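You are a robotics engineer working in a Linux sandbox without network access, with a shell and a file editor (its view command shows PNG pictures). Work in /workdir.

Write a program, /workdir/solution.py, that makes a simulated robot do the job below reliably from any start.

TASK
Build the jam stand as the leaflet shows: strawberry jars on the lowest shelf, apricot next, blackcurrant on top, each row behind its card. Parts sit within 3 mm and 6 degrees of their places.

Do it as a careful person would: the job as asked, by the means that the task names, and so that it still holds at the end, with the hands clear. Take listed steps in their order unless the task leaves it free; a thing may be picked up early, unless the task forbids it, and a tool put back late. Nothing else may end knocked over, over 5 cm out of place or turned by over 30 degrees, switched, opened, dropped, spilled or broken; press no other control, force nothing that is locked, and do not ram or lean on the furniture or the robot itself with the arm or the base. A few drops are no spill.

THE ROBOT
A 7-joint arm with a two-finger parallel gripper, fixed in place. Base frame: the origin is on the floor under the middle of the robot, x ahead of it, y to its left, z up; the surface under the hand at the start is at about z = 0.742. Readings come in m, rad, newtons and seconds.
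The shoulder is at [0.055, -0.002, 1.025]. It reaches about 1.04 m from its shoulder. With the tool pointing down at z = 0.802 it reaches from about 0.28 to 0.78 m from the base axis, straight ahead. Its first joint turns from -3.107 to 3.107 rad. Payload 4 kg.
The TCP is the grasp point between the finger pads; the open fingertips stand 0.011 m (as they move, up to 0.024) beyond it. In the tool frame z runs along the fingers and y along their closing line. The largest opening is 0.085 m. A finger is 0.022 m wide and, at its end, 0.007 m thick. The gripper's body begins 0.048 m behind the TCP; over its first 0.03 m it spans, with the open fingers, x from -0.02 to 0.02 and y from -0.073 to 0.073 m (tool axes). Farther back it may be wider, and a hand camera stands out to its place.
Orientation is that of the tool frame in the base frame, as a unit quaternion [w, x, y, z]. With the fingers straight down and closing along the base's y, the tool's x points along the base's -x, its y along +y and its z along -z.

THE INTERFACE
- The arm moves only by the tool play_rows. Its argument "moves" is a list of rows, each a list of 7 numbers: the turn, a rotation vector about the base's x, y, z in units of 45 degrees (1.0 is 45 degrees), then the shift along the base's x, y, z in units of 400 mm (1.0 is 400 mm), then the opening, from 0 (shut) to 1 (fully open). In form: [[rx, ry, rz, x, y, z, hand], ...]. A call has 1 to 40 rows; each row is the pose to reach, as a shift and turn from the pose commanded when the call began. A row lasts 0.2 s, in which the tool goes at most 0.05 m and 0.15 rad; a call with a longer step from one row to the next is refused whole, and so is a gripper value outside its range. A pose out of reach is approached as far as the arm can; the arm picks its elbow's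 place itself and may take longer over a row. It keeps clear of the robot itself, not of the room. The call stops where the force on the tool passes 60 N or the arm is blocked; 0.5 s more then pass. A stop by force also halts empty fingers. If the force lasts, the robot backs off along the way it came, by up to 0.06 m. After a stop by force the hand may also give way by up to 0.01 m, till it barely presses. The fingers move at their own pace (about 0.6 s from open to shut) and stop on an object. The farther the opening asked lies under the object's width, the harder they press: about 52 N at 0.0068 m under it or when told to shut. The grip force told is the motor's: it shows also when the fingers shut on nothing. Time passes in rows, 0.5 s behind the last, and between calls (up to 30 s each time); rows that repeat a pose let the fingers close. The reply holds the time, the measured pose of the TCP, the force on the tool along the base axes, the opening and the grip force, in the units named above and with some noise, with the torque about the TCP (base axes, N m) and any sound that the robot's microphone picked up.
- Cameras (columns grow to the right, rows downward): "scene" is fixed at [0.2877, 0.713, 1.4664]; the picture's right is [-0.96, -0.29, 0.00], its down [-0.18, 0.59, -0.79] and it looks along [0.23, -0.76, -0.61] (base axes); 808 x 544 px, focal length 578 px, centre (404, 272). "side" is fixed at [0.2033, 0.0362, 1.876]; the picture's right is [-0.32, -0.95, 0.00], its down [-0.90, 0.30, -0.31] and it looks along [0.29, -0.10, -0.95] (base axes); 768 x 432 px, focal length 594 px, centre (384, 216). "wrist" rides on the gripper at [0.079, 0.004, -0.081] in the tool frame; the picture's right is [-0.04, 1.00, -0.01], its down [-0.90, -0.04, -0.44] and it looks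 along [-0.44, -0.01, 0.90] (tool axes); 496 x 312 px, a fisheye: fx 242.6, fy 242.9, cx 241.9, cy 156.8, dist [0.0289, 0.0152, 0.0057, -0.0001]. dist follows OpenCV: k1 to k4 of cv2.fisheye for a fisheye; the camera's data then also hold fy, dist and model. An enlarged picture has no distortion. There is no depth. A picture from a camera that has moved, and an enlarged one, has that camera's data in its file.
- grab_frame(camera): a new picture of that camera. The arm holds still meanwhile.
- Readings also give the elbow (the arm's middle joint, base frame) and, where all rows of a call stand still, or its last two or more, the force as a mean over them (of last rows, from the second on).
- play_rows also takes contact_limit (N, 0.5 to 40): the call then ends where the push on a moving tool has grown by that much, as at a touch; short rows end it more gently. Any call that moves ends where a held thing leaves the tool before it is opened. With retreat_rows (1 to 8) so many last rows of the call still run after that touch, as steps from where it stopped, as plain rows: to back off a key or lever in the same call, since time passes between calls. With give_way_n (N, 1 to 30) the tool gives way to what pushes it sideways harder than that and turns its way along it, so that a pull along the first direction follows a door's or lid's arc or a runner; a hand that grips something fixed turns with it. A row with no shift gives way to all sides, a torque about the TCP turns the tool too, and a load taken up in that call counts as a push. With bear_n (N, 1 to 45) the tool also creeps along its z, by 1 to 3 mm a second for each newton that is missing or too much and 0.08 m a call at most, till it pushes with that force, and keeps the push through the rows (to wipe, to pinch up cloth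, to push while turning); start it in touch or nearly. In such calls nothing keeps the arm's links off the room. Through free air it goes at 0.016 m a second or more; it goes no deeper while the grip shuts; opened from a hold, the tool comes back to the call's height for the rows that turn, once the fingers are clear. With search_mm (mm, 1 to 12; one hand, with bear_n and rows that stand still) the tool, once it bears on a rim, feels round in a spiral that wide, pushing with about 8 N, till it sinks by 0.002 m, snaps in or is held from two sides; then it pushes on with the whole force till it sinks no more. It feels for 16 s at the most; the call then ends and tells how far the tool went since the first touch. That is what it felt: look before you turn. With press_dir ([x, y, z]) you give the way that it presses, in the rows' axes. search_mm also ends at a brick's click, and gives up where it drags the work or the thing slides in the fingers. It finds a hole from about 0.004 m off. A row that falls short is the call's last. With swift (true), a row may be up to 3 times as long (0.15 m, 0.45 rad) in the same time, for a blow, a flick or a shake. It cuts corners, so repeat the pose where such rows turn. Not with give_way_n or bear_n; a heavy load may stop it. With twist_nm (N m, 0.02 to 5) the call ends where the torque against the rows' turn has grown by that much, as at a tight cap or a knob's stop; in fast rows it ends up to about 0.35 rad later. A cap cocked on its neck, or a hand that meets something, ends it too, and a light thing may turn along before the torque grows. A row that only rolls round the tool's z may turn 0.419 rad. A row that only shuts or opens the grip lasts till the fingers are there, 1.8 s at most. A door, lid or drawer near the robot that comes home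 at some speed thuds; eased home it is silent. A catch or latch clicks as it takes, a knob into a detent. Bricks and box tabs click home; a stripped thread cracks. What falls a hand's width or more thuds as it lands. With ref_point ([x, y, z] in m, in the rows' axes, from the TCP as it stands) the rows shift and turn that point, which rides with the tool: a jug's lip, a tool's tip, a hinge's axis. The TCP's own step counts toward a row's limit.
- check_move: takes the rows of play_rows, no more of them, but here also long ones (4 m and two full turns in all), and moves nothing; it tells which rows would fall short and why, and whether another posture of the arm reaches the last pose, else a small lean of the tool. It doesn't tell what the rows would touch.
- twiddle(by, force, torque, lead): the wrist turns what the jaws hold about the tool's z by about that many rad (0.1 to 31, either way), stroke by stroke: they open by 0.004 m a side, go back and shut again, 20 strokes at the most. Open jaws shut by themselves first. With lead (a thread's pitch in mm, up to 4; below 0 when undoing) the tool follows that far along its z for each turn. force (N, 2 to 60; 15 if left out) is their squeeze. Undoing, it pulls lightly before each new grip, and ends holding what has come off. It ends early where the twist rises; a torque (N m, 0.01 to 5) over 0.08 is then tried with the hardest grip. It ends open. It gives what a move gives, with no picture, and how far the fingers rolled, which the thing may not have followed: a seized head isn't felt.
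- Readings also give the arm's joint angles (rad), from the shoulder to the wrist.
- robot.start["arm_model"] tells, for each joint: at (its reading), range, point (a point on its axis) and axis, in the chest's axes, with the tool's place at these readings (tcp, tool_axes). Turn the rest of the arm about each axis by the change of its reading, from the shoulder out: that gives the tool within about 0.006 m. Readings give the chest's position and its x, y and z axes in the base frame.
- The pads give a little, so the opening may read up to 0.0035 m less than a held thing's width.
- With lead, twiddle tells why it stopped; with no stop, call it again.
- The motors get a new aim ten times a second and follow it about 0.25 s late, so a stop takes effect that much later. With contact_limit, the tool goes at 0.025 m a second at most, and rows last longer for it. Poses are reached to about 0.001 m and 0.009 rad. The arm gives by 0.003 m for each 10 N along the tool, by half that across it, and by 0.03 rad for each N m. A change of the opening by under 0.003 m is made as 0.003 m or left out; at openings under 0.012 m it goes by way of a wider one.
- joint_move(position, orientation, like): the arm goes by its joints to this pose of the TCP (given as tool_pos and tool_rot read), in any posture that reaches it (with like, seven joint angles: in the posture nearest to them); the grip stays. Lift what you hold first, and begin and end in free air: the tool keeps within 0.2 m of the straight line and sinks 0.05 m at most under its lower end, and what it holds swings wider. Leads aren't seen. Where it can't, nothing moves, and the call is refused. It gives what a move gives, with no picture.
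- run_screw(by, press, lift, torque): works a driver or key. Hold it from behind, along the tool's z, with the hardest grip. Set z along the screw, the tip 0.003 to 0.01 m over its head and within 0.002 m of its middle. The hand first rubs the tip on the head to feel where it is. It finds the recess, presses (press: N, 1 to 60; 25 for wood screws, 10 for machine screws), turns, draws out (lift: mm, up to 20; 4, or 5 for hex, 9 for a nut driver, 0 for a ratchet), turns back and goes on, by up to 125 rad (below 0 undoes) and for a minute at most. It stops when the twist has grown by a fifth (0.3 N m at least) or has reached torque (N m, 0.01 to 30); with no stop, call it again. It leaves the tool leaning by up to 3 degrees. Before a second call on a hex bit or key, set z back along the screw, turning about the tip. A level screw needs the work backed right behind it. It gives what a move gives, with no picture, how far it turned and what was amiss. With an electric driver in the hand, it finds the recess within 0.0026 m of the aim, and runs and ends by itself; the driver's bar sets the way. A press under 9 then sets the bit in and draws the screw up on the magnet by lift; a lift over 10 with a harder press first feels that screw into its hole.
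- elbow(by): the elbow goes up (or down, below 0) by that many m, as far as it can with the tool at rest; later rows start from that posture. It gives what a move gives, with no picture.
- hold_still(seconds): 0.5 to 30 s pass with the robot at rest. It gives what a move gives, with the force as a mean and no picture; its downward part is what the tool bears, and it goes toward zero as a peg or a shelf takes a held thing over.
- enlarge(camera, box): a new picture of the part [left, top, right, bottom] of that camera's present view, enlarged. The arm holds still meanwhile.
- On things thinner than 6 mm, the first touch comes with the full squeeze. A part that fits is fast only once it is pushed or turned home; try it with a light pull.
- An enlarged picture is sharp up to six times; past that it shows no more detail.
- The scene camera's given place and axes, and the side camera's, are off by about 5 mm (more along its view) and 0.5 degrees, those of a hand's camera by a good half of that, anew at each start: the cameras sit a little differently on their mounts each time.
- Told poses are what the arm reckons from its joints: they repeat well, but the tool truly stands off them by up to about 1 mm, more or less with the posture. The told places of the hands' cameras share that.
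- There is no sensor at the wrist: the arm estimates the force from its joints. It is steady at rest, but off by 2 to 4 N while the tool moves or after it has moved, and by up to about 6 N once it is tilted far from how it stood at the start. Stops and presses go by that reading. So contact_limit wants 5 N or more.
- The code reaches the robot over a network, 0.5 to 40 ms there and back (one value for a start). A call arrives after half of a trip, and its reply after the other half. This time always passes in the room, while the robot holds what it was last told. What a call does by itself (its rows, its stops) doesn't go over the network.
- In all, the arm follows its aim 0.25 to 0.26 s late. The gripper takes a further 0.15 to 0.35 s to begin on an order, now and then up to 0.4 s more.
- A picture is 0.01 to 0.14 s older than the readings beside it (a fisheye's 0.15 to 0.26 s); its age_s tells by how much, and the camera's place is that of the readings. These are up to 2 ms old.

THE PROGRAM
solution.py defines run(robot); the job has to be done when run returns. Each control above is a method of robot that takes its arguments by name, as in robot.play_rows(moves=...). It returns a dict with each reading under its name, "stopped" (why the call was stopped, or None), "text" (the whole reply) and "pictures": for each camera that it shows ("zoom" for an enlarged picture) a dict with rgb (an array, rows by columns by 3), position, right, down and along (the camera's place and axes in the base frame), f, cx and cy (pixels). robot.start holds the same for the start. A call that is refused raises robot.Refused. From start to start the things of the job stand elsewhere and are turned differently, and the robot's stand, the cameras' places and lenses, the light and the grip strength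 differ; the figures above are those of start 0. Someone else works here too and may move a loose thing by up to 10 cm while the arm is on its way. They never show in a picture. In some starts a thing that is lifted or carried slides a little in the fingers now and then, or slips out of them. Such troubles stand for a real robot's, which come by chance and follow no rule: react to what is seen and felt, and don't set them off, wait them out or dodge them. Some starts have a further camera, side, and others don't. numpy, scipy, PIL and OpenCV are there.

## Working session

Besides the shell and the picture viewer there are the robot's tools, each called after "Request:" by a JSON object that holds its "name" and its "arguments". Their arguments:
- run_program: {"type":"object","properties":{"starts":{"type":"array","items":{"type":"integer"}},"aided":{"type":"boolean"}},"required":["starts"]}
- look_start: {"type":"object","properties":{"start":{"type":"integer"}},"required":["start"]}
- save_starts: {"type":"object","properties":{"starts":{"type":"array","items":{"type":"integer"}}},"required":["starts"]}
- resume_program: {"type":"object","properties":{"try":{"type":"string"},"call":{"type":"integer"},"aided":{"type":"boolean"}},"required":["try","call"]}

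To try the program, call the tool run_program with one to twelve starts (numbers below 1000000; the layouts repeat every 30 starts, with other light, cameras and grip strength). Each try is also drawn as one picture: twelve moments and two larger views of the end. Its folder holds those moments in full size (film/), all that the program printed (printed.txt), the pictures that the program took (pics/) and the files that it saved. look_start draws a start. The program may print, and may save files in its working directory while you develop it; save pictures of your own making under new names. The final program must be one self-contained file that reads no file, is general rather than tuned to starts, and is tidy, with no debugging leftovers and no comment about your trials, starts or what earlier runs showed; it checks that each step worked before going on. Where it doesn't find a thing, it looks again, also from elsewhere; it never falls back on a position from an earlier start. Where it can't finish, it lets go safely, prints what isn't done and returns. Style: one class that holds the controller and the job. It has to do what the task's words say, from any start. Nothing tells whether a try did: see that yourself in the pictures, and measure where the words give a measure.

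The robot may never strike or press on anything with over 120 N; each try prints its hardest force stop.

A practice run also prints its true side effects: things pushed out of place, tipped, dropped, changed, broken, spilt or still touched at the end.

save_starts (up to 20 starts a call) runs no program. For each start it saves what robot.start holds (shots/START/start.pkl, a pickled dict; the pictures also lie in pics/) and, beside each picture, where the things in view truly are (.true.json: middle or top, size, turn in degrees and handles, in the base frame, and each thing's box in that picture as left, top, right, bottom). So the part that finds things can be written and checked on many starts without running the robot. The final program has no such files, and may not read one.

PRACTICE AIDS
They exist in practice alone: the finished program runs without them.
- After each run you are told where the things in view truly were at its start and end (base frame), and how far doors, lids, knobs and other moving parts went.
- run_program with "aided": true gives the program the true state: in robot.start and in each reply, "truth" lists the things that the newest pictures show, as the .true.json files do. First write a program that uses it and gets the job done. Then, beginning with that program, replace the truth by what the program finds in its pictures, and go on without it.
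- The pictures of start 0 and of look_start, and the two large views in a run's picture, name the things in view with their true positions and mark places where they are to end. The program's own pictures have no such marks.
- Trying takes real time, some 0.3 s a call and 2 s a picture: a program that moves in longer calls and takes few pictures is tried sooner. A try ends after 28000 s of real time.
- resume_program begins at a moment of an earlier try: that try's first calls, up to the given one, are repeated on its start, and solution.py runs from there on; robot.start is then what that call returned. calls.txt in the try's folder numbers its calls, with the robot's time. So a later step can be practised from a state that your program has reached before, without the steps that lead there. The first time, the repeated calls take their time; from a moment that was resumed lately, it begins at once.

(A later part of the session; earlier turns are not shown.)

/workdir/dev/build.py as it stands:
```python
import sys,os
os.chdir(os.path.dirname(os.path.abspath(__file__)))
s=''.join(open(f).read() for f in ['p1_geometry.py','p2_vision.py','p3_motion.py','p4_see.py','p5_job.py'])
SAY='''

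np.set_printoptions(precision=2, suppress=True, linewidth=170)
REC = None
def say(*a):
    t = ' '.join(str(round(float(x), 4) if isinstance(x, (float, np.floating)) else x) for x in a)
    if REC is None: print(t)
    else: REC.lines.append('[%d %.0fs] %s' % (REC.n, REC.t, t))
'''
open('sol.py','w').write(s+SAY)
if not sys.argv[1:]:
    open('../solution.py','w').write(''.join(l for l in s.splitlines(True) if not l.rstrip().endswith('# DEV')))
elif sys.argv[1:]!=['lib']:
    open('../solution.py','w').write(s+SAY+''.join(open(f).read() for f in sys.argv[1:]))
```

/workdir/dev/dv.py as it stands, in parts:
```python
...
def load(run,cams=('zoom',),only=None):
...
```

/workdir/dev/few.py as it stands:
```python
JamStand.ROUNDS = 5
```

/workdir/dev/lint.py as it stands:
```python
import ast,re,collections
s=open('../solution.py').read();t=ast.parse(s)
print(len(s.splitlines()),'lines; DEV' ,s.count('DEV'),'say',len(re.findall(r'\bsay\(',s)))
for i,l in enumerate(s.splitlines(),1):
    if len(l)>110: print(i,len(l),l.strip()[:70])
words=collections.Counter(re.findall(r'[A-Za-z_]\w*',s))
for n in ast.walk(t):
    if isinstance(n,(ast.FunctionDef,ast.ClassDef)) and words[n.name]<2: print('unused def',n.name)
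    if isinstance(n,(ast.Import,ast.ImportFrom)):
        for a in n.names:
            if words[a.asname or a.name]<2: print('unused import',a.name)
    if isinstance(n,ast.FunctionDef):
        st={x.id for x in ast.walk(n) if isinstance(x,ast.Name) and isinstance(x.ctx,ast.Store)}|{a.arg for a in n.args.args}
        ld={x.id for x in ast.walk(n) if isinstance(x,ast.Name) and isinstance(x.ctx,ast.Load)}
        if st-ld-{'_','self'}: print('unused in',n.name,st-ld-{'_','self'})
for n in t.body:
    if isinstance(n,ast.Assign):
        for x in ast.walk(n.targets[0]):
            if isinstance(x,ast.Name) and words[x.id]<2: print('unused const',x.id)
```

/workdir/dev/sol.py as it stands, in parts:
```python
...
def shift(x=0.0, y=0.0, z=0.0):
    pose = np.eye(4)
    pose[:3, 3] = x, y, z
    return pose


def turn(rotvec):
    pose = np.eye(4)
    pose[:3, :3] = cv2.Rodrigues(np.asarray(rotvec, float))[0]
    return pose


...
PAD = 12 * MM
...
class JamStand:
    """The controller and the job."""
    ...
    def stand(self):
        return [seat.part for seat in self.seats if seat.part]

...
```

View /workdir/runs/039_start128/film.png

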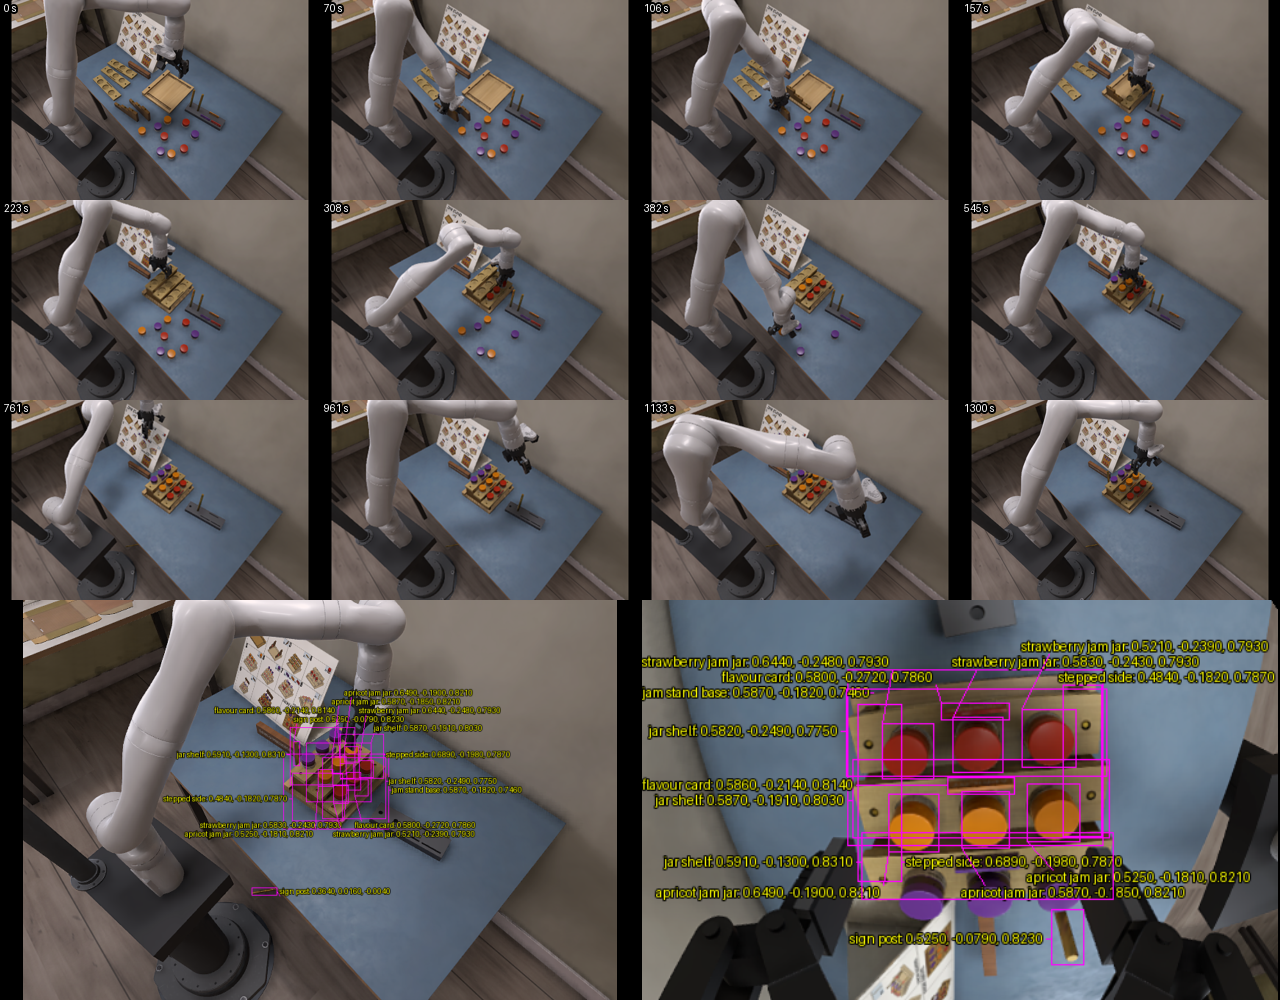

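```bash
cd /workdir/dev; for s in 128 131; do grep enlarge ../runs/036_start$s/calls.txt | sed -n 59,64p | tr '\n' ';'; echo; done
```

```text
362 598.4 s enlarge;371 616.3 s enlarge;379 627.9 s enlarge;382 633.7 s enlarge;390 644.9 s enlarge;393 649.6 s enlarge;
358 570.6 s enlarge;367 588.9 s enlarge;375 600.8 s enlarge;378 605.0 s enlarge;386 616.0 s enlarge;389 622.0 s enlarge;
```

Request:
{"name": "resume_program", "arguments": {"try": "036_start128", "call": 379}}

```text
start 128: the program ran to its end; ended at 827 s after 121 calls; force stops 0; side effects: none; picture: runs/040_start128/film.png
truly, at the start (base frame, m): jam stand base middle [0.587, -0.182, 0.746], turned -4.0 degrees; stepped side middle [0.316, -0.075, 0.779], turned 179.0 degrees; sign post middle [0.562, -0.355, 0.82], turned -180.0 degrees; stepped side middle [0.372, -0.127, 0.779], turned 169.0 degrees; sign post middle [0.563, -0.405, 0.82], turned -41.0 degrees; jar shelf middle [0.382, 0.155, 0.737], turned 80.0 degrees; flavour card middle [0.542, -0.526, 0.755], turned 91.0 degrees; strawberry jam jar middle [0.316, -0.344, 0.75], turned -114.0 degrees; strawberry jam jar middle [0.32, -0.461, 0.75], turned -62.0 degrees; strawberry jam jar middle [0.451, -0.392, 0.75], turned -102.0 degrees; jar shelf middle [0.479, 0.174, 0.737], turned -96.0 degrees; flavour card middle [0.585, -0.494, 0.755], turned 91.0 degrees; apricot jam jar middle [0.261, -0.425, 0.75], turned 47.0 degrees; apricot jam jar middle [0.407, -0.301, 0.75], turned -104.0 degrees; apricot jam jar middle [0.272, -0.23, 0.75], turned -116.0 degrees; jar shelf middle [0.561, 0.188, 0.737], turned -92.0 degrees
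truly, at the end (base frame, m): jam stand base middle [0.587, -0.182, 0.746], turned -4.0 degrees; stepped side middle [0.484, -0.182, 0.787], turned -4.0 degrees; sign post middle [0.525, -0.079, 0.823], turned -157.0 degrees; stepped side middle [0.689, -0.198, 0.787], turned -4.0 degrees; sign post middle [0.664, -0.09, 0.823], turned -15.0 degrees; jar shelf middle [0.587, -0.189, 0.803], turned -4.0 degrees; flavour card middle [0.58, -0.272, 0.786], turned -4.0 degrees; strawberry jam jar middle [0.583, -0.243, 0.793], turned -86.0 degrees; strawberry jam jar middle [0.644, -0.248, 0.793], turned -34.0 degrees; strawberry jam jar middle [0.521, -0.239, 0.793], turned -88.0 degrees; jar shelf middle [0.582, -0.249, 0.775], turned -4.0 degrees; flavour card middle [0.585, -0.211, 0.814], turned 176.0 degrees; apricot jam jar middle [0.525, -0.179, 0.821], turned 41.0 degrees; apricot jam jar middle [0.587, -0.183, 0.821], turned -92.0 degrees; apricot jam jar middle [0.649, -0.188, 0.821], turned -106.0 degrees; jar shelf middle [0.591, -0.13, 0.831], turned -4.0 degrees
The jam stand is built.
real 238 cpu 55
```

```bash
cd /workdir/dev; grep -A200 "post None" ../runs/040_start128/trace.txt | grep -v "trim\|stop \|locate base\|locate jar\|card" | cut -c1-150 | head -50
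```

```text
[25 662s] post None seat cost 1.15 [  0.     0.   131.51] pitch 1
[28 687s]   locate rack 3 0.83 [-0.19 -0.83  1.4 ]
[28 687s]   locate post 1 0.75 [ 0.13  0.67 -0.  ]
[33 696s]   closed 12.0 12.0 [ 0.15  0.03 -1.    1.94  4.03 -2.41]
[36 698s]   gauge 0.46 0.58 [-0.03  0.01 -1.17  0.2   0.67  0.  ]
[36 698s]   swing 0.56 False
[39 704s]   gauge 0.12 0.73 [ 0.05 -0.    8.07  0.01 -0.18 -0.  ]
[39 704s]   swing 0.75 False
[42 710s]   poke (0.0, 0.0) err [ 0.33 -0.21  0.01  0.53 -2.66  3.22]
[47 716s]   locate post 1 0.75 [ 0.07 -1.08  0.  ]
[47 716s] post None seat cost 1.12 [  0.     0.   131.51] pitch 1
[50 720s]   locate rack 2 0.84 [-0.19  0.39  1.49]
[50 720s]   locate post 1 0.83 [0.3  0.38 0.  ]
[55 728s]   closed 12.0 12.0 [ 0.09  0.1  -0.1   5.53  2.32  1.81]
[58 731s]   gauge 0.76 0.76 [ 0.  0. -0. -0. -0. -0.]
[58 731s]   swing 0.78 False
[61 737s]   gauge 0.67 0.67 [ 0.  0.  0. -0.  0.  0.]
[61 737s]   swing 0.69 False
[64 744s]   poke (0.0, 0.0) err [-0.32  0.67  0.01  4.9  -1.15 -5.33]
[69 749s]   locate post 1 0.7 [ 0.43  1.68 -0.  ]
[69 749s] sign None seat cost 0.31 [ 0.    0.   29.89] pitch 1
[72 754s]   locate sign 1 0.93 [ 0.6  -0.45 -2.87]
[77 760s]   closed 21.9 21.5 [-0.63 -0.03 -0.37  3.03  5.55 -0.5 ]
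[81 768s]   gauge 0.87 0.87 [ 0.  0. -0.  0. -0. -0.]
[84 774s]   poke (0.0, 0.0) err [-0.98  0.94 19.59  5.95  7.71 -4.97]
[86 778s]   poke (0.0, -1.2) err [-0.04  0.49 19.79  5.88  9.71  3.02]
[88 780s]   poke (0.0, 1.2) err [-1.61  0.1  20.09  6.15 -0.28  3.02]
[90 784s]   poke (-1.2, 0.0) err [-1.2  -0.98 19.89  5.99  5.71  3.02]
[92 788s]   poke (1.2, 0.0) err [-0.59  1.5   0.19  0.16 -0.45  3.  ]
[97 793s]   locate sign 1 0.9 [ 0.41 -0.56 -7.32]
[97 793s]   perch sign 1 [0.9  0.64 0.57]
[121 827s]   locate rack 1 0.85 [ 0.35  0.33 -1.21]
[121 827s]   locate sign 1 0.7 [ 0.41 -0.52 -8.22]
[121 827s]   perch sign 8 [0.7  0.49 0.54]
[121 827s] jar hues [-1.52 -1.51 -1.5   0.09  0.1   0.1   0.49  0.52  0.54]
```

```bash
cd /workdir/dev; cat > drop7.py <<'E'

_lift = JamStand.lift
def lift(self):
    _lift(self)
    if self.load.part.kind == 'post':
        a = (0.045, -0.03)[len(self.stand()) % 2]; say('DROP pitch', a)
        self.load.held = shift(z=PAD) @ turn(a * Y) @ shift(z=-PAD) @ self.load.held
JamStand.lift = lift
E
python3 build.py hooks.py res131.py few.py drop7.py
```

```text
(no output)
```

Request:
{"name": "resume_program", "arguments": {"try": "036_start131", "call": 375}}

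```text
start 131: the program ran to its end; ended at 920 s after 238 calls; force stops 0; side effects: none; picture: runs/041_start131/film.png
truly, at the start (base frame, m): jam stand base middle [0.501, -0.12, 0.76], turned -88.0 degrees; stepped side middle [0.303, -0.119, 0.796], turned 180.0 degrees; sign post middle [0.632, -0.296, 0.84], turned -5.0 degrees; stepped side middle [0.352, -0.12, 0.796], turned 178.0 degrees; sign post middle [0.616, -0.348, 0.84], turned -27.0 degrees; jar shelf middle [0.301, 0.149, 0.75], turned -86.0 degrees; flavour card middle [0.553, -0.466, 0.769], turned 72.0 degrees; strawberry jam jar middle [0.484, -0.32, 0.764], turned -93.0 degrees; strawberry jam jar middle [0.413, -0.298, 0.764], turned -84.0 degrees; strawberry jam jar middle [0.297, -0.355, 0.764], turned -47.0 degrees; jar shelf middle [0.402, 0.179, 0.75], turned -88.0 degrees; flavour card middle [0.609, -0.447, 0.769], turned 72.0 degrees; apricot jam jar middle [0.39, -0.371, 0.764], turned -64.0 degrees; apricot jam jar middle [0.499, -0.443, 0.764], turned -122.0 degrees; apricot jam jar middle [0.413, -0.457, 0.764], turned -55.0 degrees; jar shelf middle [0.485, 0.178, 0.75], turned -87.0 degrees
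truly, at the end (base frame, m): jam stand base middle [0.501, -0.12, 0.76], turned -88.0 degrees; stepped side middle [0.496, -0.231, 0.804], turned -88.0 degrees; sign post middle [0.605, -0.04, 0.843], turned 91.0 degrees; stepped side middle [0.489, -0.008, 0.804], turned -88.0 degrees; sign post middle [0.61, -0.192, 0.843], turned -23.0 degrees; jar shelf middle [0.428, -0.121, 0.791], turned -88.0 degrees; flavour card middle [0.404, -0.122, 0.803], turned 92.0 degrees; strawberry jam jar middle [0.433, -0.053, 0.811], turned -25.0 degrees; strawberry jam jar middle [0.437, -0.188, 0.811], turned -3.0 degrees; strawberry jam jar middle [0.435, -0.121, 0.811], turned -72.0 degrees; jar shelf middle [0.558, -0.118, 0.852], turned -88.0 degrees; flavour card middle [0.468, -0.121, 0.833], turned 92.0 degrees; apricot jam jar middle [0.497, -0.052, 0.841], turned -27.0 degrees; apricot jam jar middle [0.501, -0.187, 0.841], turned -90.0 degrees; apricot jam jar middle [0.499, -0.119, 0.841], turned -25.0 degrees; jar shelf middle [0.493, -0.12, 0.821], turned -88.0 degrees
The jam stand is built.
real 391 cpu 66
```

```bash
cd /workdir/dev; grep -A400 "post None" ../runs/041_start131/trace.txt | grep -v "trim\|stop \|locate base\|locate jar\|card" | cut -c1-110 | head -90
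```

```text
[26 634s] post None seat cost 1.19 [  0.    0.  142.7] pitch 1
[29 652s]   locate rack 3 0.82 [-0.2   0.12  0.07]
[29 652s]   locate post 1 0.75 [ 0.05 -0.12  0.  ]
[37 662s]   closed 12.9 13.0 [ 0.62 -0.19 -0.49  2.2   5.93  2.46]
[40 665s]   gauge 0.62 0.62 [-0.  0.  0. -0. -0. -0.]
[40 665s]   swing 0.65 False
[40 665s] DROP pitch 0.045
[43 672s]   gauge 0.76 0.76 [-0.  0.  0.  0. -0. -0.]
[43 672s]   swing 0.78 False
[49 679s]   poke (0.0, 0.0) err [-0.83 -0.45 26.27 -0.83  4.55  2.82]
[53 682s]   gauge 0.77 0.77 [ 0.01 -0.    0.33  0.    0.    0.  ]
[53 682s]   swing 0.78 -7
[60 691s]   poke (0.0, -1.2) err [ 1.34  0.3  25.94 -0.83 -2.32  2.41]
[64 694s]   gauge 0.75 0.75 [-0.  0. -0. -0.  0.  0.]
[64 694s]   swing 0.78 -9
[71 703s]   poke (0.0, 1.2) err [-1.97 -1.43 25.64  0.35 -3.72  2.54]
[75 706s]   gauge 0.69 0.69 [-0.01  0.   -0.3   0.   -0.    0.  ]
[75 706s]   swing 0.72 17
[82 714s]   poke (-1.2, 0.0) err [-0.19 -1.36 26.45 -1.76 -0.45  3.81]
[86 717s]   gauge 0.68 0.68 [0.03 0.   0.51 0.   0.   0.  ]
[86 717s]   swing 0.79 -29
[92 726s]   poke (0.0, -2.4) err [ 2.83 -1.06 25.63 -0.18 -5.09  4.32]
[96 729s]   gauge 0.68 0.68 [-0.01 -0.   -0.31 -0.    0.   -0.  ]
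[96 729s]   swing 0.67 -8
[102 737s]   poke (0.0, 2.4) err [-2.   -0.59 25.94  1.59 -1.38  3.98]
[106 740s]   gauge 0.58 0.58 [-0.  0. -0.  0.  0.  0.]
[106 740s]   swing 0.69 3
[113 749s]   poke (1.2, 0.0) err [-0.03  0.89 25.95  1.88  3.14  3.99]
[117 752s]   gauge 0.44 0.44 [ 0. -0.  0. -0.  0. -0.]
[117 752s]   swing 0.67 -29
[123 760s]   poke (0.0, -3.6) err [ 3.54 -0.04 25.95  0.38  4.49  3.93]
[127 763s]   gauge 0.36 0.36 [ 0.  0. -0.  0. -0. -0.]
[127 763s]   swing 0.71 -18
[131 772s]   poke (0.0, 3.6) err [-3.48 -0.29  3.65  2.46  0.27  4.41]
[136 777s]   locate post 1 0.66 [ 0.45  0.52 -0.  ]
[136 777s] post None seat cost 0.99 [  0.    0.  142.7] pitch 1
[139 783s]   locate rack 2 0.8 [-0.04  0.41  1.89]
[139 783s]   locate post 1 0.82 [ 0.95 -0.33  0.  ]
[144 791s]   closed 12.9 13.0 [ 0.51 -0.46  0.41  1.37 -4.26  5.26]
[147 794s]   gauge 0.36 0.53 [-0.    0.02 -0.94  0.89  0.15  0.01]
[147 794s]   swing 0.55 False
[147 794s] DROP pitch -0.03
[150 798s]   gauge 0.38 0.51 [ 0.03  0.   -0.92  0.5   0.07  0.02]
[150 798s]   swing 0.54 False
[153 804s]   poke (0.0, 0.0) err [-0.98  0.35 27.83  0.3   4.42  4.59]
[157 807s]   gauge 0.24 0.24 [-0.07 -0.    1.88  0.   -0.    0.  ]
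[157 807s]   swing 0.61 False
[161 813s]   poke (0.0, -1.2) err [ 0.03 -0.07 25.15  2.29  4.65  4.34]
[165 816s]   gauge 0.48 0.48 [ 0.03  0.   -0.8   0.   -0.    0.  ]
[165 816s]   swing 0.65 -14
[169 822s]   poke (0.0, 1.2) err [-1.37  0.91 26.65  3.35 -1.03  2.69]
[173 825s]   gauge 0.33 0.33 [-0.04 -0.    0.71 -0.   -0.   -0.  ]
[173 825s]   swing 0.63 -8
[180 834s]   poke (-1.2, 0.0) err [-0.67 -1.49 25.75 -1.93  2.37  5.22]
[184 837s]   gauge 0.38 0.38 [ 0.01  0.   -0.19  0.   -0.   -0.  ]
[184 837s]   swing 0.69 -6
[188 846s]   poke (0.0, -2.4) err [1.18 0.41 0.16 2.89 7.28 5.03]
[193 851s]   locate post 1 0.72 [ 1.27 -0.47 -0.  ]
[193 851s] sign None seat cost 0.19 [ 0.    0.   32.43] pitch 1
[196 860s]   locate sign 1 0.91 [-0.23  0.31  0.83]
[201 867s]   closed 24.2 23.4 [-0.18 -0.17  0.09  0.58 -5.63  0.16]
[205 873s]   gauge 0.9 0.9 [ 0. -0.  0. -0. -0.  0.]
[208 882s]   poke (0.0, 0.0) err [-0.02  0.43  0.39  1.55  1.42  3.5 ]
[213 887s]   locate sign 1 0.89 [-0.36 -0.03  2.73]
[213 887s]   perch sign 1 [0.89 0.57 0.7 ]
[238 920s]   locate rack 1 0.85 [ 0.27 -0.61 -1.38]
[238 920s]   locate sign 1 0.85 [-0.45  0.11  1.58]
[238 920s]   perch sign 8 [0.85 0.43 0.42]
[238 920s] jar hues [-1.36 -1.35 -1.34  0.07  0.08  0.08  0.45  0.47  0.48]
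```

```bash
cd /workdir/dev; python3 build.py; python3 lint.py; cp ../solution.py final_e.py; mkdir -p old7; cp p?_*.py old7/; wc -l final_e.py; grep -c "DEV\|say(" final_e.py
```

```text
1608 lines; DEV 0 say 0
unused def __init__
1608 final_e.py
0
```

Request:
{"name": "run_program", "arguments": {"starts": [132,133,134,135,136,137,138,139,140,141]}}

```text
start 132: the program ran to its end; ended at 792 s after 470 calls; force stops 0; side effects: none; picture: runs/042_start132/film.png
truly, at the start (base frame, m): jam stand base middle [0.366, 0.396, 0.748], turned 47.0 degrees; stepped side middle [0.211, 0.25, 0.784], turned -134.0 degrees; sign post middle [0.543, 0.316, 0.828], turned -13.0 degrees; stepped side middle [0.253, 0.306, 0.784], turned -132.0 degrees; sign post middle [0.589, 0.289, 0.828], turned -56.0 degrees; jar shelf middle [0.055, 0.457, 0.739], turned 142.0 degrees; flavour card middle [0.629, 0.237, 0.758], turned 149.0 degrees; strawberry jam jar middle [0.483, 0.26, 0.753], turned -109.0 degrees; strawberry jam jar middle [0.538, 0.083, 0.753], turned 76.0 degrees; strawberry jam jar middle [0.493, 0.144, 0.753], turned -86.0 degrees; jar shelf middle [0.081, 0.543, 0.739], turned -42.0 degrees; flavour card middle [0.683, 0.26, 0.758], turned -30.0 degrees; apricot jam jar middle [0.539, 0.198, 0.753], turned -28.0 degrees; apricot jam jar middle [0.484, 0.032, 0.753], turned -52.0 degrees; apricot jam jar middle [0.589, 0.141, 0.753], turned -37.0 degrees; jar shelf middle [0.101, 0.633, 0.739], turned -40.0 degrees
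truly, at the end (base frame, m): jam stand base middle [0.366, 0.397, 0.748], turned 47.0 degrees; stepped side middle [0.448, 0.472, 0.792], turned 47.0 degrees; sign post middle [0.238, 0.412, 0.831], turned 21.0 degrees; stepped side middle [0.298, 0.31, 0.792], turned 47.0 degrees; sign post middle [0.34, 0.523, 0.831], turned -23.0 degrees; jar shelf middle [0.421, 0.347, 0.779], turned 47.0 degrees; flavour card middle [0.438, 0.331, 0.791], turned -133.0 degrees; strawberry jam jar middle [0.462, 0.401, 0.799], turned -66.0 degrees; strawberry jam jar middle [0.417, 0.352, 0.799], turned 115.0 degrees; strawberry jam jar middle [0.371, 0.302, 0.799], turned -59.0 degrees; jar shelf middle [0.373, 0.392, 0.809], turned 47.0 degrees; flavour card middle [0.391, 0.376, 0.821], turned -133.0 degrees; apricot jam jar middle [0.414, 0.445, 0.829], turned -17.0 degrees; apricot jam jar middle [0.324, 0.346, 0.829], turned -11.0 degrees; apricot jam jar middle [0.369, 0.395, 0.829], turned -1.0 degrees; jar shelf middle [0.326, 0.435, 0.839], turned 47.0 degrees
The jam stand is built.

start 133: the program ran to its end; ended at 790 s after 474 calls; force stops 0; side effects: none; picture: runs/042_start133/film.png
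truly, at the start (base frame, m): jam stand base middle [0.535, -0.073, 0.751], turned 82.0 degrees; stepped side middle [0.3, -0.026, 0.782], turned 160.0 degrees; sign post middle [0.648, -0.236, 0.821], turned 132.0 degrees; stepped side middle [0.368, -0.024, 0.782], turned 137.0 degrees; sign post middle [0.655, -0.282, 0.821], turned 13.0 degrees; jar shelf middle [0.374, 0.286, 0.743], turned -96.0 degrees; flavour card middle [0.654, -0.398, 0.76], turned 100.0 degrees; strawberry jam jar middle [0.366, -0.21, 0.755], turned -119.0 degrees; strawberry jam jar middle [0.349, -0.38, 0.755], turned -75.0 degrees; strawberry jam jar middle [0.446, -0.314, 0.755], turned -94.0 degrees; jar shelf middle [0.456, 0.283, 0.743], turned -99.0 degrees; flavour card middle [0.69, -0.361, 0.76], turned 100.0 degrees; apricot jam jar middle [0.272, -0.306, 0.755], turned -88.0 degrees; apricot jam jar middle [0.456, -0.251, 0.755], turned -117.0 degrees; apricot jam jar middle [0.42, -0.39, 0.755], turned -87.0 degrees; jar shelf middle [0.569, 0.223, 0.743], turned -91.0 degrees
truly, at the end (base frame, m): jam stand base middle [0.535, -0.073, 0.751], turned 82.0 degrees; stepped side middle [0.557, 0.021, 0.79], turned 82.0 degrees; sign post middle [0.453, 0.006, 0.823], turned 145.0 degrees; stepped side middle [0.529, -0.17, 0.79], turned 82.0 degrees; sign post middle [0.434, -0.125, 0.823], turned 85.0 degrees; jar shelf middle [0.488, -0.066, 0.831], turned 82.0 degrees; flavour card middle [0.62, -0.086, 0.789], turned 81.0 degrees; strawberry jam jar middle [0.603, -0.025, 0.795], turned -96.0 degrees; strawberry jam jar middle [0.594, -0.083, 0.795], turned -26.0 degrees; strawberry jam jar middle [0.586, -0.14, 0.795], turned -61.0 degrees; jar shelf middle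 [0.543, -0.074, 0.805], turned 82.0 degrees; flavour card middle [0.564, -0.077, 0.815], turned 82.0 degrees; apricot jam jar middle [0.546, -0.017, 0.821], turned -37.0 degrees; apricot jam jar middle [0.53, -0.131, 0.821], turned -69.0 degrees; apricot jam jar middle [0.539, -0.074, 0.821], turned -50.0 degrees; jar shelf middle [0.599, -0.083, 0.778], turned 82.0 degrees
The jam stand is built.

start 134: the program ran to its end; ended at 1679 s after 1105 calls; force stops 0; side effects: none; picture: runs/042_start134/film.png
truly, at the start (base frame, m): jam stand base middle [0.403, 0.504, 0.755], turned 69.0 degrees; stepped side middle [0.279, 0.248, 0.786], turned -119.0 degrees; sign post middle [0.661, 0.515, 0.825], turned 72.0 degrees; stepped side middle [0.265, 0.359, 0.786], turned -117.0 degrees; sign post middle [0.674, 0.47, 0.825], turned -130.0 degrees; jar shelf middle [0.044, 0.418, 0.746], turned -34.0 degrees; flavour card middle [0.685, 0.354, 0.763], turned 106.0 degrees; strawberry jam jar middle [0.477, 0.294, 0.759], turned 67.0 degrees; strawberry jam jar middle [0.429, 0.193, 0.759], turned 10.0 degrees; strawberry jam jar middle [0.598, 0.277, 0.759], turned 68.0 degrees; jar shelf middle [0.098, 0.523, 0.746], turned -13.0 degrees; flavour card middle [0.668, 0.412, 0.763], turned 106.0 degrees; apricot jam jar middle [0.538, 0.199, 0.759], turned -13.0 degrees; apricot jam jar middle [0.598, 0.086, 0.759], turned -34.0 degrees; apricot jam jar middle [0.673, 0.136, 0.759], turned -47.0 degrees; jar shelf middle [0.115, 0.613, 0.746], turned -21.0 degrees
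truly, at the end (base frame, m): jam stand base middle [0.461, 0.48, 0.755], turned 90.0 degrees; stepped side middle [0.469, 0.578, 0.794], turned 90.0 degrees; sign post middle [0.369, 0.547, 0.828], turned -168.0 degrees; stepped side middle [0.469, 0.383, 0.794], turned 90.0 degrees; sign post middle [0.368, 0.414, 0.828], turned -76.0 degrees; jar shelf middle [0.469, 0.48, 0.809], turned 90.0 degrees; flavour card middle [0.547, 0.479, 0.793], turned 90.0 degrees; strawberry jam jar middle [0.52, 0.538, 0.799], turned 97.0 degrees; strawberry jam jar middle [0.519, 0.422, 0.799], turned 55.0 degrees; strawberry jam jar middle [0.521, 0.479, 0.799], turned 99.0 degrees; jar shelf middle [0.526, 0.48, 0.782], turned 90.0 degrees; flavour card middle [0.491, 0.48, 0.819], turned -90.0 degrees; apricot jam jar middle [0.463, 0.539, 0.826], turned 53.0 degrees; apricot jam jar middle [0.463, 0.48, 0.826], turned 29.0 degrees; apricot jam jar middle [0.462, 0.422, 0.826], turned 22.0 degrees; jar shelf middle [0.413, 0.481, 0.835], turned 90.0 degrees
Looking again: the jar is no longer where it was.
Looking again: the post does not sit right.
Looking again: the fingers met something beside the post.
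The jam stand is built.

start 135: the program ran to its end; ended at 793 s after 467 calls; force stops 0; side effects: none; picture: runs/042_start135/film.png
truly, at the start (base frame, m): jam stand base middle [0.476, 0.285, 0.759], turned -51.0 degrees; stepped side middle [0.28, 0.143, 0.794], turned -145.0 degrees; sign post middle [0.634, 0.19, 0.836], turned 84.0 degrees; stepped side middle [0.336, 0.15, 0.794], turned -153.0 degrees; sign post middle [0.659, 0.144, 0.836], turned 44.0 degrees; jar shelf middle [0.156, 0.4, 0.75], turned -54.0 degrees; flavour card middle [0.698, 0.022, 0.769], turned 118.0 degrees; strawberry jam jar middle [0.476, 0.049, 0.763], turned -96.0 degrees; strawberry jam jar middle [0.652, -0.043, 0.763], turned -68.0 degrees; strawberry jam jar middle [0.567, -0.066, 0.763], turned -54.0 degrees; jar shelf middle [0.226, 0.488, 0.75], turned -46.0 degrees; flavour card middle [0.666, 0.081, 0.769], turned 118.0 degrees; apricot jam jar middle [0.448, -0.03, 0.763], turned -33.0 degrees; apricot jam jar middle [0.564, 0.14, 0.763], turned 145.0 degrees; apricot jam jar middle [0.523, 0.002, 0.763], turned -26.0 degrees; jar shelf middle [0.318, 0.538, 0.75], turned -38.0 degrees
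truly, at the end (base frame, m): jam stand base middle [0.476, 0.285, 0.759], turned -51.0 degrees; stepped side middle [0.402, 0.362, 0.802], turned -51.0 degrees; sign post middle [0.601, 0.293, 0.839], turned 102.0 degrees; stepped side middle [0.537, 0.197, 0.802], turned -51.0 degrees; sign post middle [0.509, 0.406, 0.839], turned 130.0 degrees; jar shelf middle [0.518, 0.319, 0.848], turned -50.0 degrees; flavour card middle [0.402, 0.226, 0.801], turned 129.0 degrees; strawberry jam jar middle [0.466, 0.194, 0.808], turned -55.0 degrees; strawberry jam jar middle [0.385, 0.294, 0.808], turned -27.0 degrees; strawberry jam jar middle [0.425, 0.244, 0.808], turned -14.0 degrees; jar shelf middle [0.469, 0.28, 0.818], turned -50.0 degrees; flavour card middle [0.451, 0.265, 0.83], turned 130.0 degrees; apricot jam jar middle [0.473, 0.283, 0.837], turned 3.0 degrees; apricot jam jar middle [0.515, 0.234, 0.837], turned -130.0 degrees; apricot jam jar middle [0.433, 0.333, 0.837], turned 3.0 degrees; jar shelf middle [0.421, 0.24, 0.789], turned -51.0 degrees
The jam stand is built.

start 136: the program ran to its end; ended at 812 s after 496 calls; force stops 0; side effects: none; picture: runs/042_start136/film.png
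truly, at the start (base frame, m): jam stand base middle [0.402, 0.462, 0.765], turned -62.0 degrees; stepped side middle [0.265, 0.231, 0.798], turned -143.0 degrees; sign post middle [0.628, 0.385, 0.838], turned -179.0 degrees; stepped side middle [0.296, 0.332, 0.798], turned -145.0 degrees; sign post middle [0.655, 0.344, 0.838], turned 47.0 degrees; jar shelf middle [0.048, 0.483, 0.756], turned -54.0 degrees; flavour card middle [0.668, 0.285, 0.774], turned 124.0 degrees; strawberry jam jar middle [0.438, 0.245, 0.769], turned -53.0 degrees; strawberry jam jar middle [0.446, 0.075, 0.769], turned 9.0 degrees; strawberry jam jar middle [0.374, 0.133, 0.769], turned -81.0 degrees; jar shelf middle [0.119, 0.535, 0.756], turned -55.0 degrees; flavour card middle [0.703, 0.233, 0.774], turned -56.0 degrees; apricot jam jar middle [0.484, 0.284, 0.769], turned -65.0 degrees; apricot jam jar middle [0.552, 0.058, 0.769], turned -171.0 degrees; apricot jam jar middle [0.436, 0.165, 0.769], turned -7.0 degrees; jar shelf middle [0.155, 0.637, 0.756], turned -41.0 degrees
truly, at the end (base frame, m): jam stand base middle [0.402, 0.462, 0.765], turned -62.0 degrees; stepped side middle [0.442, 0.369, 0.806], turned -62.0 degrees; sign post middle [0.519, 0.446, 0.841], turned -170.0 degrees; stepped side middle [0.348, 0.548, 0.806], turned -62.0 degrees; sign post middle [0.455, 0.568, 0.841], turned 12.0 degrees; jar shelf middle [0.447, 0.487, 0.848], turned -62.0 degrees; flavour card middle [0.324, 0.422, 0.804], turned -62.0 degrees; strawberry jam jar middle [0.32, 0.489, 0.811], turned -28.0 degrees; strawberry jam jar middle [0.348, 0.434, 0.811], turned 48.0 degrees; strawberry jam jar middle [0.375, 0.38, 0.811], turned -55.0 degrees; jar shelf middle [0.343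, 0.432, 0.793], turned -62.0 degrees; flavour card middle [0.376, 0.449, 0.832], turned -62.0 degrees; apricot jam jar middle [0.428, 0.408, 0.839], turned -18.0 degrees; apricot jam jar middle [0.4, 0.462, 0.839], turned -126.0 degrees; apricot jam jar middle [0.372, 0.516, 0.839], turned 18.0 degrees; jar shelf middle [0.395, 0.46, 0.821], turned -62.0 degrees
The jam stand is built.

start 137: the program ran to its end; ended at 863 s after 524 calls; force stops 0; side effects: none; picture: runs/042_start137/film.png
truly, at the start (base frame, m): jam stand base middle [0.547, -0.008, 0.755], turned -85.0 degrees; stepped side middle [0.343, -0.09, 0.79], turned -158.0 degrees; sign post middle [0.72, -0.177, 0.834], turned -153.0 degrees; stepped side middle [0.405, -0.052, 0.79], turned -176.0 degrees; sign post middle [0.729, -0.229, 0.834], turned 119.0 degrees; jar shelf middle [0.294, 0.242, 0.745], turned -76.0 degrees; flavour card middle [0.729, -0.361, 0.764], turned 100.0 degrees; strawberry jam jar middle [0.603, -0.238, 0.759], turned -155.0 degrees; strawberry jam jar middle [0.508, -0.201, 0.759], turned 170.0 degrees; strawberry jam jar middle [0.4, -0.24, 0.759], turned -83.0 degrees; jar shelf middle [0.383, 0.264, 0.745], turned -81.0 degrees; flavour card middle [0.717, -0.293, 0.764], turned 100.0 degrees; apricot jam jar middle [0.486, -0.302, 0.759], turned -64.0 degrees; apricot jam jar middle [0.397, -0.308, 0.759], turned -25.0 degrees; apricot jam jar middle [0.621, -0.364, 0.759], turned -97.0 degrees; jar shelf middle [0.494, 0.286, 0.745], turned -84.0 degrees
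truly, at the end (base frame, m): jam stand base middle [0.547, -0.008, 0.755], turned -85.0 degrees; stepped side middle [0.549, -0.118, 0.799], turned -85.0 degrees; sign post middle [0.644, 0.076, 0.837], turned -82.0 degrees; stepped side middle [0.529, 0.101, 0.799], turned -85.0 degrees; sign post middle [0.658, -0.073, 0.837], turned -21.0 degrees; jar shelf middle [0.602, -0.002, 0.845], turned -85.0 degrees; flavour card middle [0.453, -0.016, 0.797], turned 95.0 degrees; strawberry jam jar middle [0.482, -0.012, 0.805], turned -123.0 degrees; strawberry jam jar middle [0.489, -0.078, 0.805], turned 158.0 degrees; strawberry jam jar middle [0.476, 0.053, 0.805], turned -41.0 degrees; jar shelf middle [0.539, -0.008, 0.815], turned -85.0 degrees; flavour card middle [0.516, -0.01, 0.827], turned 95.0 degrees; apricot jam jar middle [0.546, -0.007, 0.835], turned -36.0 degrees; apricot jam jar middle [0.552, -0.072, 0.835], turned 11.0 degrees; apricot jam jar middle [0.539, 0.059, 0.835], turned -57.0 degrees; jar shelf middle [0.476, -0.014, 0.786], turned -85.0 degrees
Looking again: the jar is no longer where it was.
The jam stand is built.

start 138: the program ran to its end; ended at 875 s after 515 calls; force stops 0; side effects: none; picture: runs/042_start138/film.png
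truly, at the start (base frame, m): jam stand base middle [0.535, -0.011, 0.763], turned -89.0 degrees; stepped side middle [0.296, -0.033, 0.796], turned -169.0 degrees; sign post middle [0.669, -0.209, 0.835], turned -62.0 degrees; stepped side middle [0.366, -0.007, 0.796], turned -158.0 degrees; sign post middle [0.691, -0.252, 0.835], turned -80.0 degrees; jar shelf middle [0.289, 0.214, 0.755], turned -85.0 degrees; flavour card middle [0.749, -0.32, 0.772], turned 117.0 degrees; strawberry jam jar middle [0.404, -0.233, 0.767], turned -97.0 degrees; strawberry jam jar middle [0.338, -0.295, 0.767], turned 33.0 degrees; strawberry jam jar middle [0.573, -0.351, 0.767], turned -61.0 degrees; jar shelf middle [0.377, 0.254, 0.755], turned 102.0 degrees; flavour card middle [0.725, -0.367, 0.772], turned 117.0 degrees; apricot jam jar middle [0.522, -0.471, 0.767], turned -68.0 degrees; apricot jam jar middle [0.579, -0.266, 0.767], turned -69.0 degrees; apricot jam jar middle [0.467, -0.317, 0.767], turned -83.0 degrees; jar shelf middle [0.457, 0.271, 0.755], turned -81.0 degrees
truly, at the end (base frame, m): jam stand base middle [0.536, -0.011, 0.763], turned -89.0 degrees; stepped side middle [0.531, -0.112, 0.803], turned -89.0 degrees; sign post middle [0.63, 0.059, 0.838], turned 3.0 degrees; stepped side middle [0.526, 0.089, 0.803], turned -89.0 degrees; sign post middle [0.632, -0.078, 0.838], turned -75.0 degrees; jar shelf middle [0.587, -0.011, 0.846], turned -89.0 degrees; flavour card middle [0.448, -0.012, 0.802], turned 91.0 degrees; strawberry jam jar middle [0.478, -0.073, 0.809], turned -67.0 degrees; strawberry jam jar middle [0.476, -0.012, 0.809], turned 78.0 degrees; strawberry jam jar middle [0.476, 0.048, 0.809], turned -28.0 degrees;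 jar shelf middle [0.529, -0.012, 0.819], turned -89.0 degrees; flavour card middle [0.507, -0.013, 0.83], turned 91.0 degrees; apricot jam jar middle [0.536, -0.073, 0.836], turned -22.0 degrees; apricot jam jar middle [0.534, 0.048, 0.836], turned -40.0 degrees; apricot jam jar middle [0.534, -0.012, 0.836], turned -54.0 degrees; jar shelf middle [0.47, -0.012, 0.792], turned -89.0 degrees
Looking again: the jar is no longer where it was.
The jam stand is built.

start 139: the program ran to its end; ended at 898 s after 511 calls; force stops 0; side effects: none; picture: runs/042_start139/film.png
truly, at the start (base frame, m): jam stand base middle [0.453, 0.485, 0.754], turned -140.0 degrees; stepped side middle [0.292, 0.334, 0.786], turned -145.0 degrees; sign post middle [0.666, 0.358, 0.825], turned 27.0 degrees; stepped side middle [0.334, 0.362, 0.786], turned -147.0 degrees; sign post middle [0.694, 0.319, 0.825], turned -171.0 degrees; jar shelf middle [0.137, 0.504, 0.746], turned 158.0 degrees; flavour card middle [0.76, 0.262, 0.763], turned -55.0 degrees; strawberry jam jar middle [0.556, 0.188, 0.758], turned 131.0 degrees; strawberry jam jar middle [0.616, 0.074, 0.758], turned -53.0 degrees; strawberry jam jar middle [0.608, 0.273, 0.758], turned -53.0 degrees; jar shelf middle [0.123, 0.639, 0.746], turned -37.0 degrees; flavour card middle [0.708, 0.262, 0.763], turned -55.0 degrees; apricot jam jar middle [0.513, 0.156, 0.758], turned -39.0 degrees; apricot jam jar middle [0.631, 0.398, 0.758], turned -56.0 degrees; apricot jam jar middle [0.612, 0.135, 0.758], turned -139.0 degrees; jar shelf middle [0.253, 0.658, 0.746], turned -41.0 degrees
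truly, at the end (base frame, m): jam stand base middle [0.453, 0.485, 0.754], turned -140.0 degrees; stepped side middle [0.524, 0.555, 0.794], turned -140.0 degrees; sign post middle [0.564, 0.456, 0.828], turned 2.0 degrees; stepped side middle [0.373, 0.428, 0.794], turned -140.0 degrees; sign post middle [0.462, 0.37, 0.828], turned 134.0 degrees; jar shelf middle [0.411, 0.536, 0.782], turned -140.0 degrees; flavour card middle [0.398, 0.553, 0.792], turned 40.0 degrees; strawberry jam jar middle [0.37, 0.494, 0.799], turned -163.0 degrees; strawberry jam jar middle [0.415, 0.532, 0.799], turned 0.0 degrees; strawberry jam jar middle [0.461, 0.57, 0.799], turned -17.0 degrees; jar shelf middle [0.449, 0.492, 0.809], turned -140.0 degrees; flavour card middle [0.434, 0.508, 0.819], turned 40.0 degrees; apricot jam jar middle [0.496, 0.526, 0.826], turned -12.0 degrees; apricot jam jar middle [0.407, 0.45, 0.826], turned -117.0 degrees; apricot jam jar middle [0.452, 0.487, 0.826], turned -99.0 degrees; jar shelf middle [0.485, 0.448, 0.836], turned -140.0 degrees
Looking again: the shelf is no longer where it was.
The jam stand is built.

start 140: the program ran to its end; ended at 866 s after 505 calls; force stops 0; side effects: none; picture: runs/042_start140/film.png
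truly, at the start (base frame, m): jam stand base middle [0.477, 0.382, 0.763], turned -142.0 degrees; stepped side middle [0.266, 0.195, 0.796], turned -141.0 degrees; sign post middle [0.638, 0.314, 0.837], turned -83.0 degrees; stepped side middle [0.295, 0.261, 0.796], turned -116.0 degrees; sign post middle [0.666, 0.272, 0.837], turned 129.0 degrees; jar shelf middle [0.079, 0.42, 0.754], turned -46.0 degrees; flavour card middle [0.68, 0.213, 0.772], turned 124.0 degrees; strawberry jam jar middle [0.474, 0.162, 0.767], turned -54.0 degrees; strawberry jam jar middle [0.519, -0.035, 0.767], turned -59.0 degrees; strawberry jam jar middle [0.518, 0.098, 0.767], turned -49.0 degrees; jar shelf middle [0.13, 0.504, 0.754], turned -39.0 degrees; flavour card middle [0.734, 0.211, 0.772], turned 124.0 degrees; apricot jam jar middle [0.375, 0.125, 0.767], turned -35.0 degrees; apricot jam jar middle [0.556, 0.169, 0.767], turned -85.0 degrees; apricot jam jar middle [0.647, 0.099, 0.767], turned -79.0 degrees; jar shelf middle [0.268, 0.613, 0.754], turned -37.0 degrees
truly, at the end (base frame, m): jam stand base middle [0.477, 0.382, 0.763], turned -142.0 degrees; stepped side middle [0.391, 0.325, 0.804], turned -142.0 degrees; sign post middle [0.592, 0.348, 0.84], turned -79.0 degrees; stepped side middle [0.553, 0.452, 0.804], turned -142.0 degrees; sign post middle [0.482, 0.262, 0.84], turned 133.0 degrees; jar shelf middle [0.435, 0.437, 0.792], turned -142.0 degrees; flavour card middle [0.422, 0.454, 0.803], turned -142.0 degrees; strawberry jam jar middle [0.39, 0.395, 0.81], turned -34.0 degrees; strawberry jam jar middle [0.488, 0.471, 0.81], turned -7.0 degrees; strawberry jam jar middle [0.439, 0.433, 0.81], turned 19.0 degrees; jar shelf middle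 [0.472, 0.389, 0.82], turned -142.0 degrees; flavour card middle [0.458, 0.408, 0.831], turned -142.0 degrees; apricot jam jar middle [0.427, 0.347, 0.838], turned -15.0 degrees; apricot jam jar middle [0.524, 0.424, 0.838], turned -60.0 degrees; apricot jam jar middle [0.476, 0.386, 0.838], turned -39.0 degrees; jar shelf middle [0.509, 0.342, 0.848], turned -142.0 degrees
Looking again: the jar is no longer where it was.
The jam stand is built.

start 141: the program ran to its end; ended at 1077 s after 571 calls; force stops 0; side effects: none; picture: runs/042_start141/film.png
truly, at the start (base frame, m): jam stand base middle [0.434, 0.612, 0.758], turned 57.0 degrees; stepped side middle [0.257, 0.326, 0.79], turned -122.0 degrees; sign post middle [0.539, 0.433, 0.828], turned 163.0 degrees; stepped side middle [0.186, 0.41, 0.79], turned -107.0 degrees; sign post middle [0.579, 0.409, 0.828], turned 71.0 degrees; jar shelf middle [-0.063, 0.559, 0.75], turned 139.0 degrees; flavour card middle [0.615, 0.364, 0.767], turned 150.0 degrees; strawberry jam jar middle [0.339, 0.427, 0.762], turned -59.0 degrees; strawberry jam jar middle [0.617, 0.294, 0.762], turned -58.0 degrees; strawberry jam jar middle [0.359, 0.244, 0.762], turned 21.0 degrees; jar shelf middle [0.08, 0.586, 0.75], turned -20.0 degrees; flavour card middle [0.662, 0.385, 0.767], turned 150.0 degrees; apricot jam jar middle [0.577, 0.176, 0.762], turned -8.0 degrees; apricot jam jar middle [0.533, 0.223, 0.762], turned -49.0 degrees; apricot jam jar middle [0.412, 0.301, 0.762], turned 156.0 degrees; jar shelf middle [0.083, 0.69, 0.75], turned -33.0 degrees
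truly, at the end (base frame, m): jam stand base middle [0.434, 0.613, 0.758], turned 57.0 degrees; stepped side middle [0.388, 0.528, 0.797], turned 57.0 degrees; sign post middle [0.322, 0.608, 0.831], turned -169.0 degrees; stepped side middle [0.493, 0.69, 0.797], turned 57.0 degrees; sign post middle [0.393, 0.718, 0.831], turned 114.0 degrees; jar shelf middle [0.441, 0.609, 0.812], turned 57.0 degrees; flavour card middle [0.507, 0.567, 0.796], turned 57.0 degrees; strawberry jam jar middle [0.516, 0.63, 0.802], turned -78.0 degrees; strawberry jam jar middle [0.453, 0.532, 0.802], turned -30.0 degrees; strawberry jam jar middle [0.485, 0.582, 0.802], turned 43.0 degrees; jar shelf middle [0.488, 0.579, 0.786], turned 57.0 degrees; flavour card middle [0.459, 0.598, 0.822], turned -122.0 degrees; apricot jam jar middle [0.405, 0.563, 0.829], turned 35.0 degrees; apricot jam jar middle [0.468, 0.66, 0.829], turned 9.0 degrees; apricot jam jar middle [0.436, 0.611, 0.829], turned 170.0 degrees; jar shelf middle [0.394, 0.64, 0.838], turned 57.0 degrees
Looking again: the jar is no longer where it was.
Looking again: the card does not sit right.
The jam stand is built.
```

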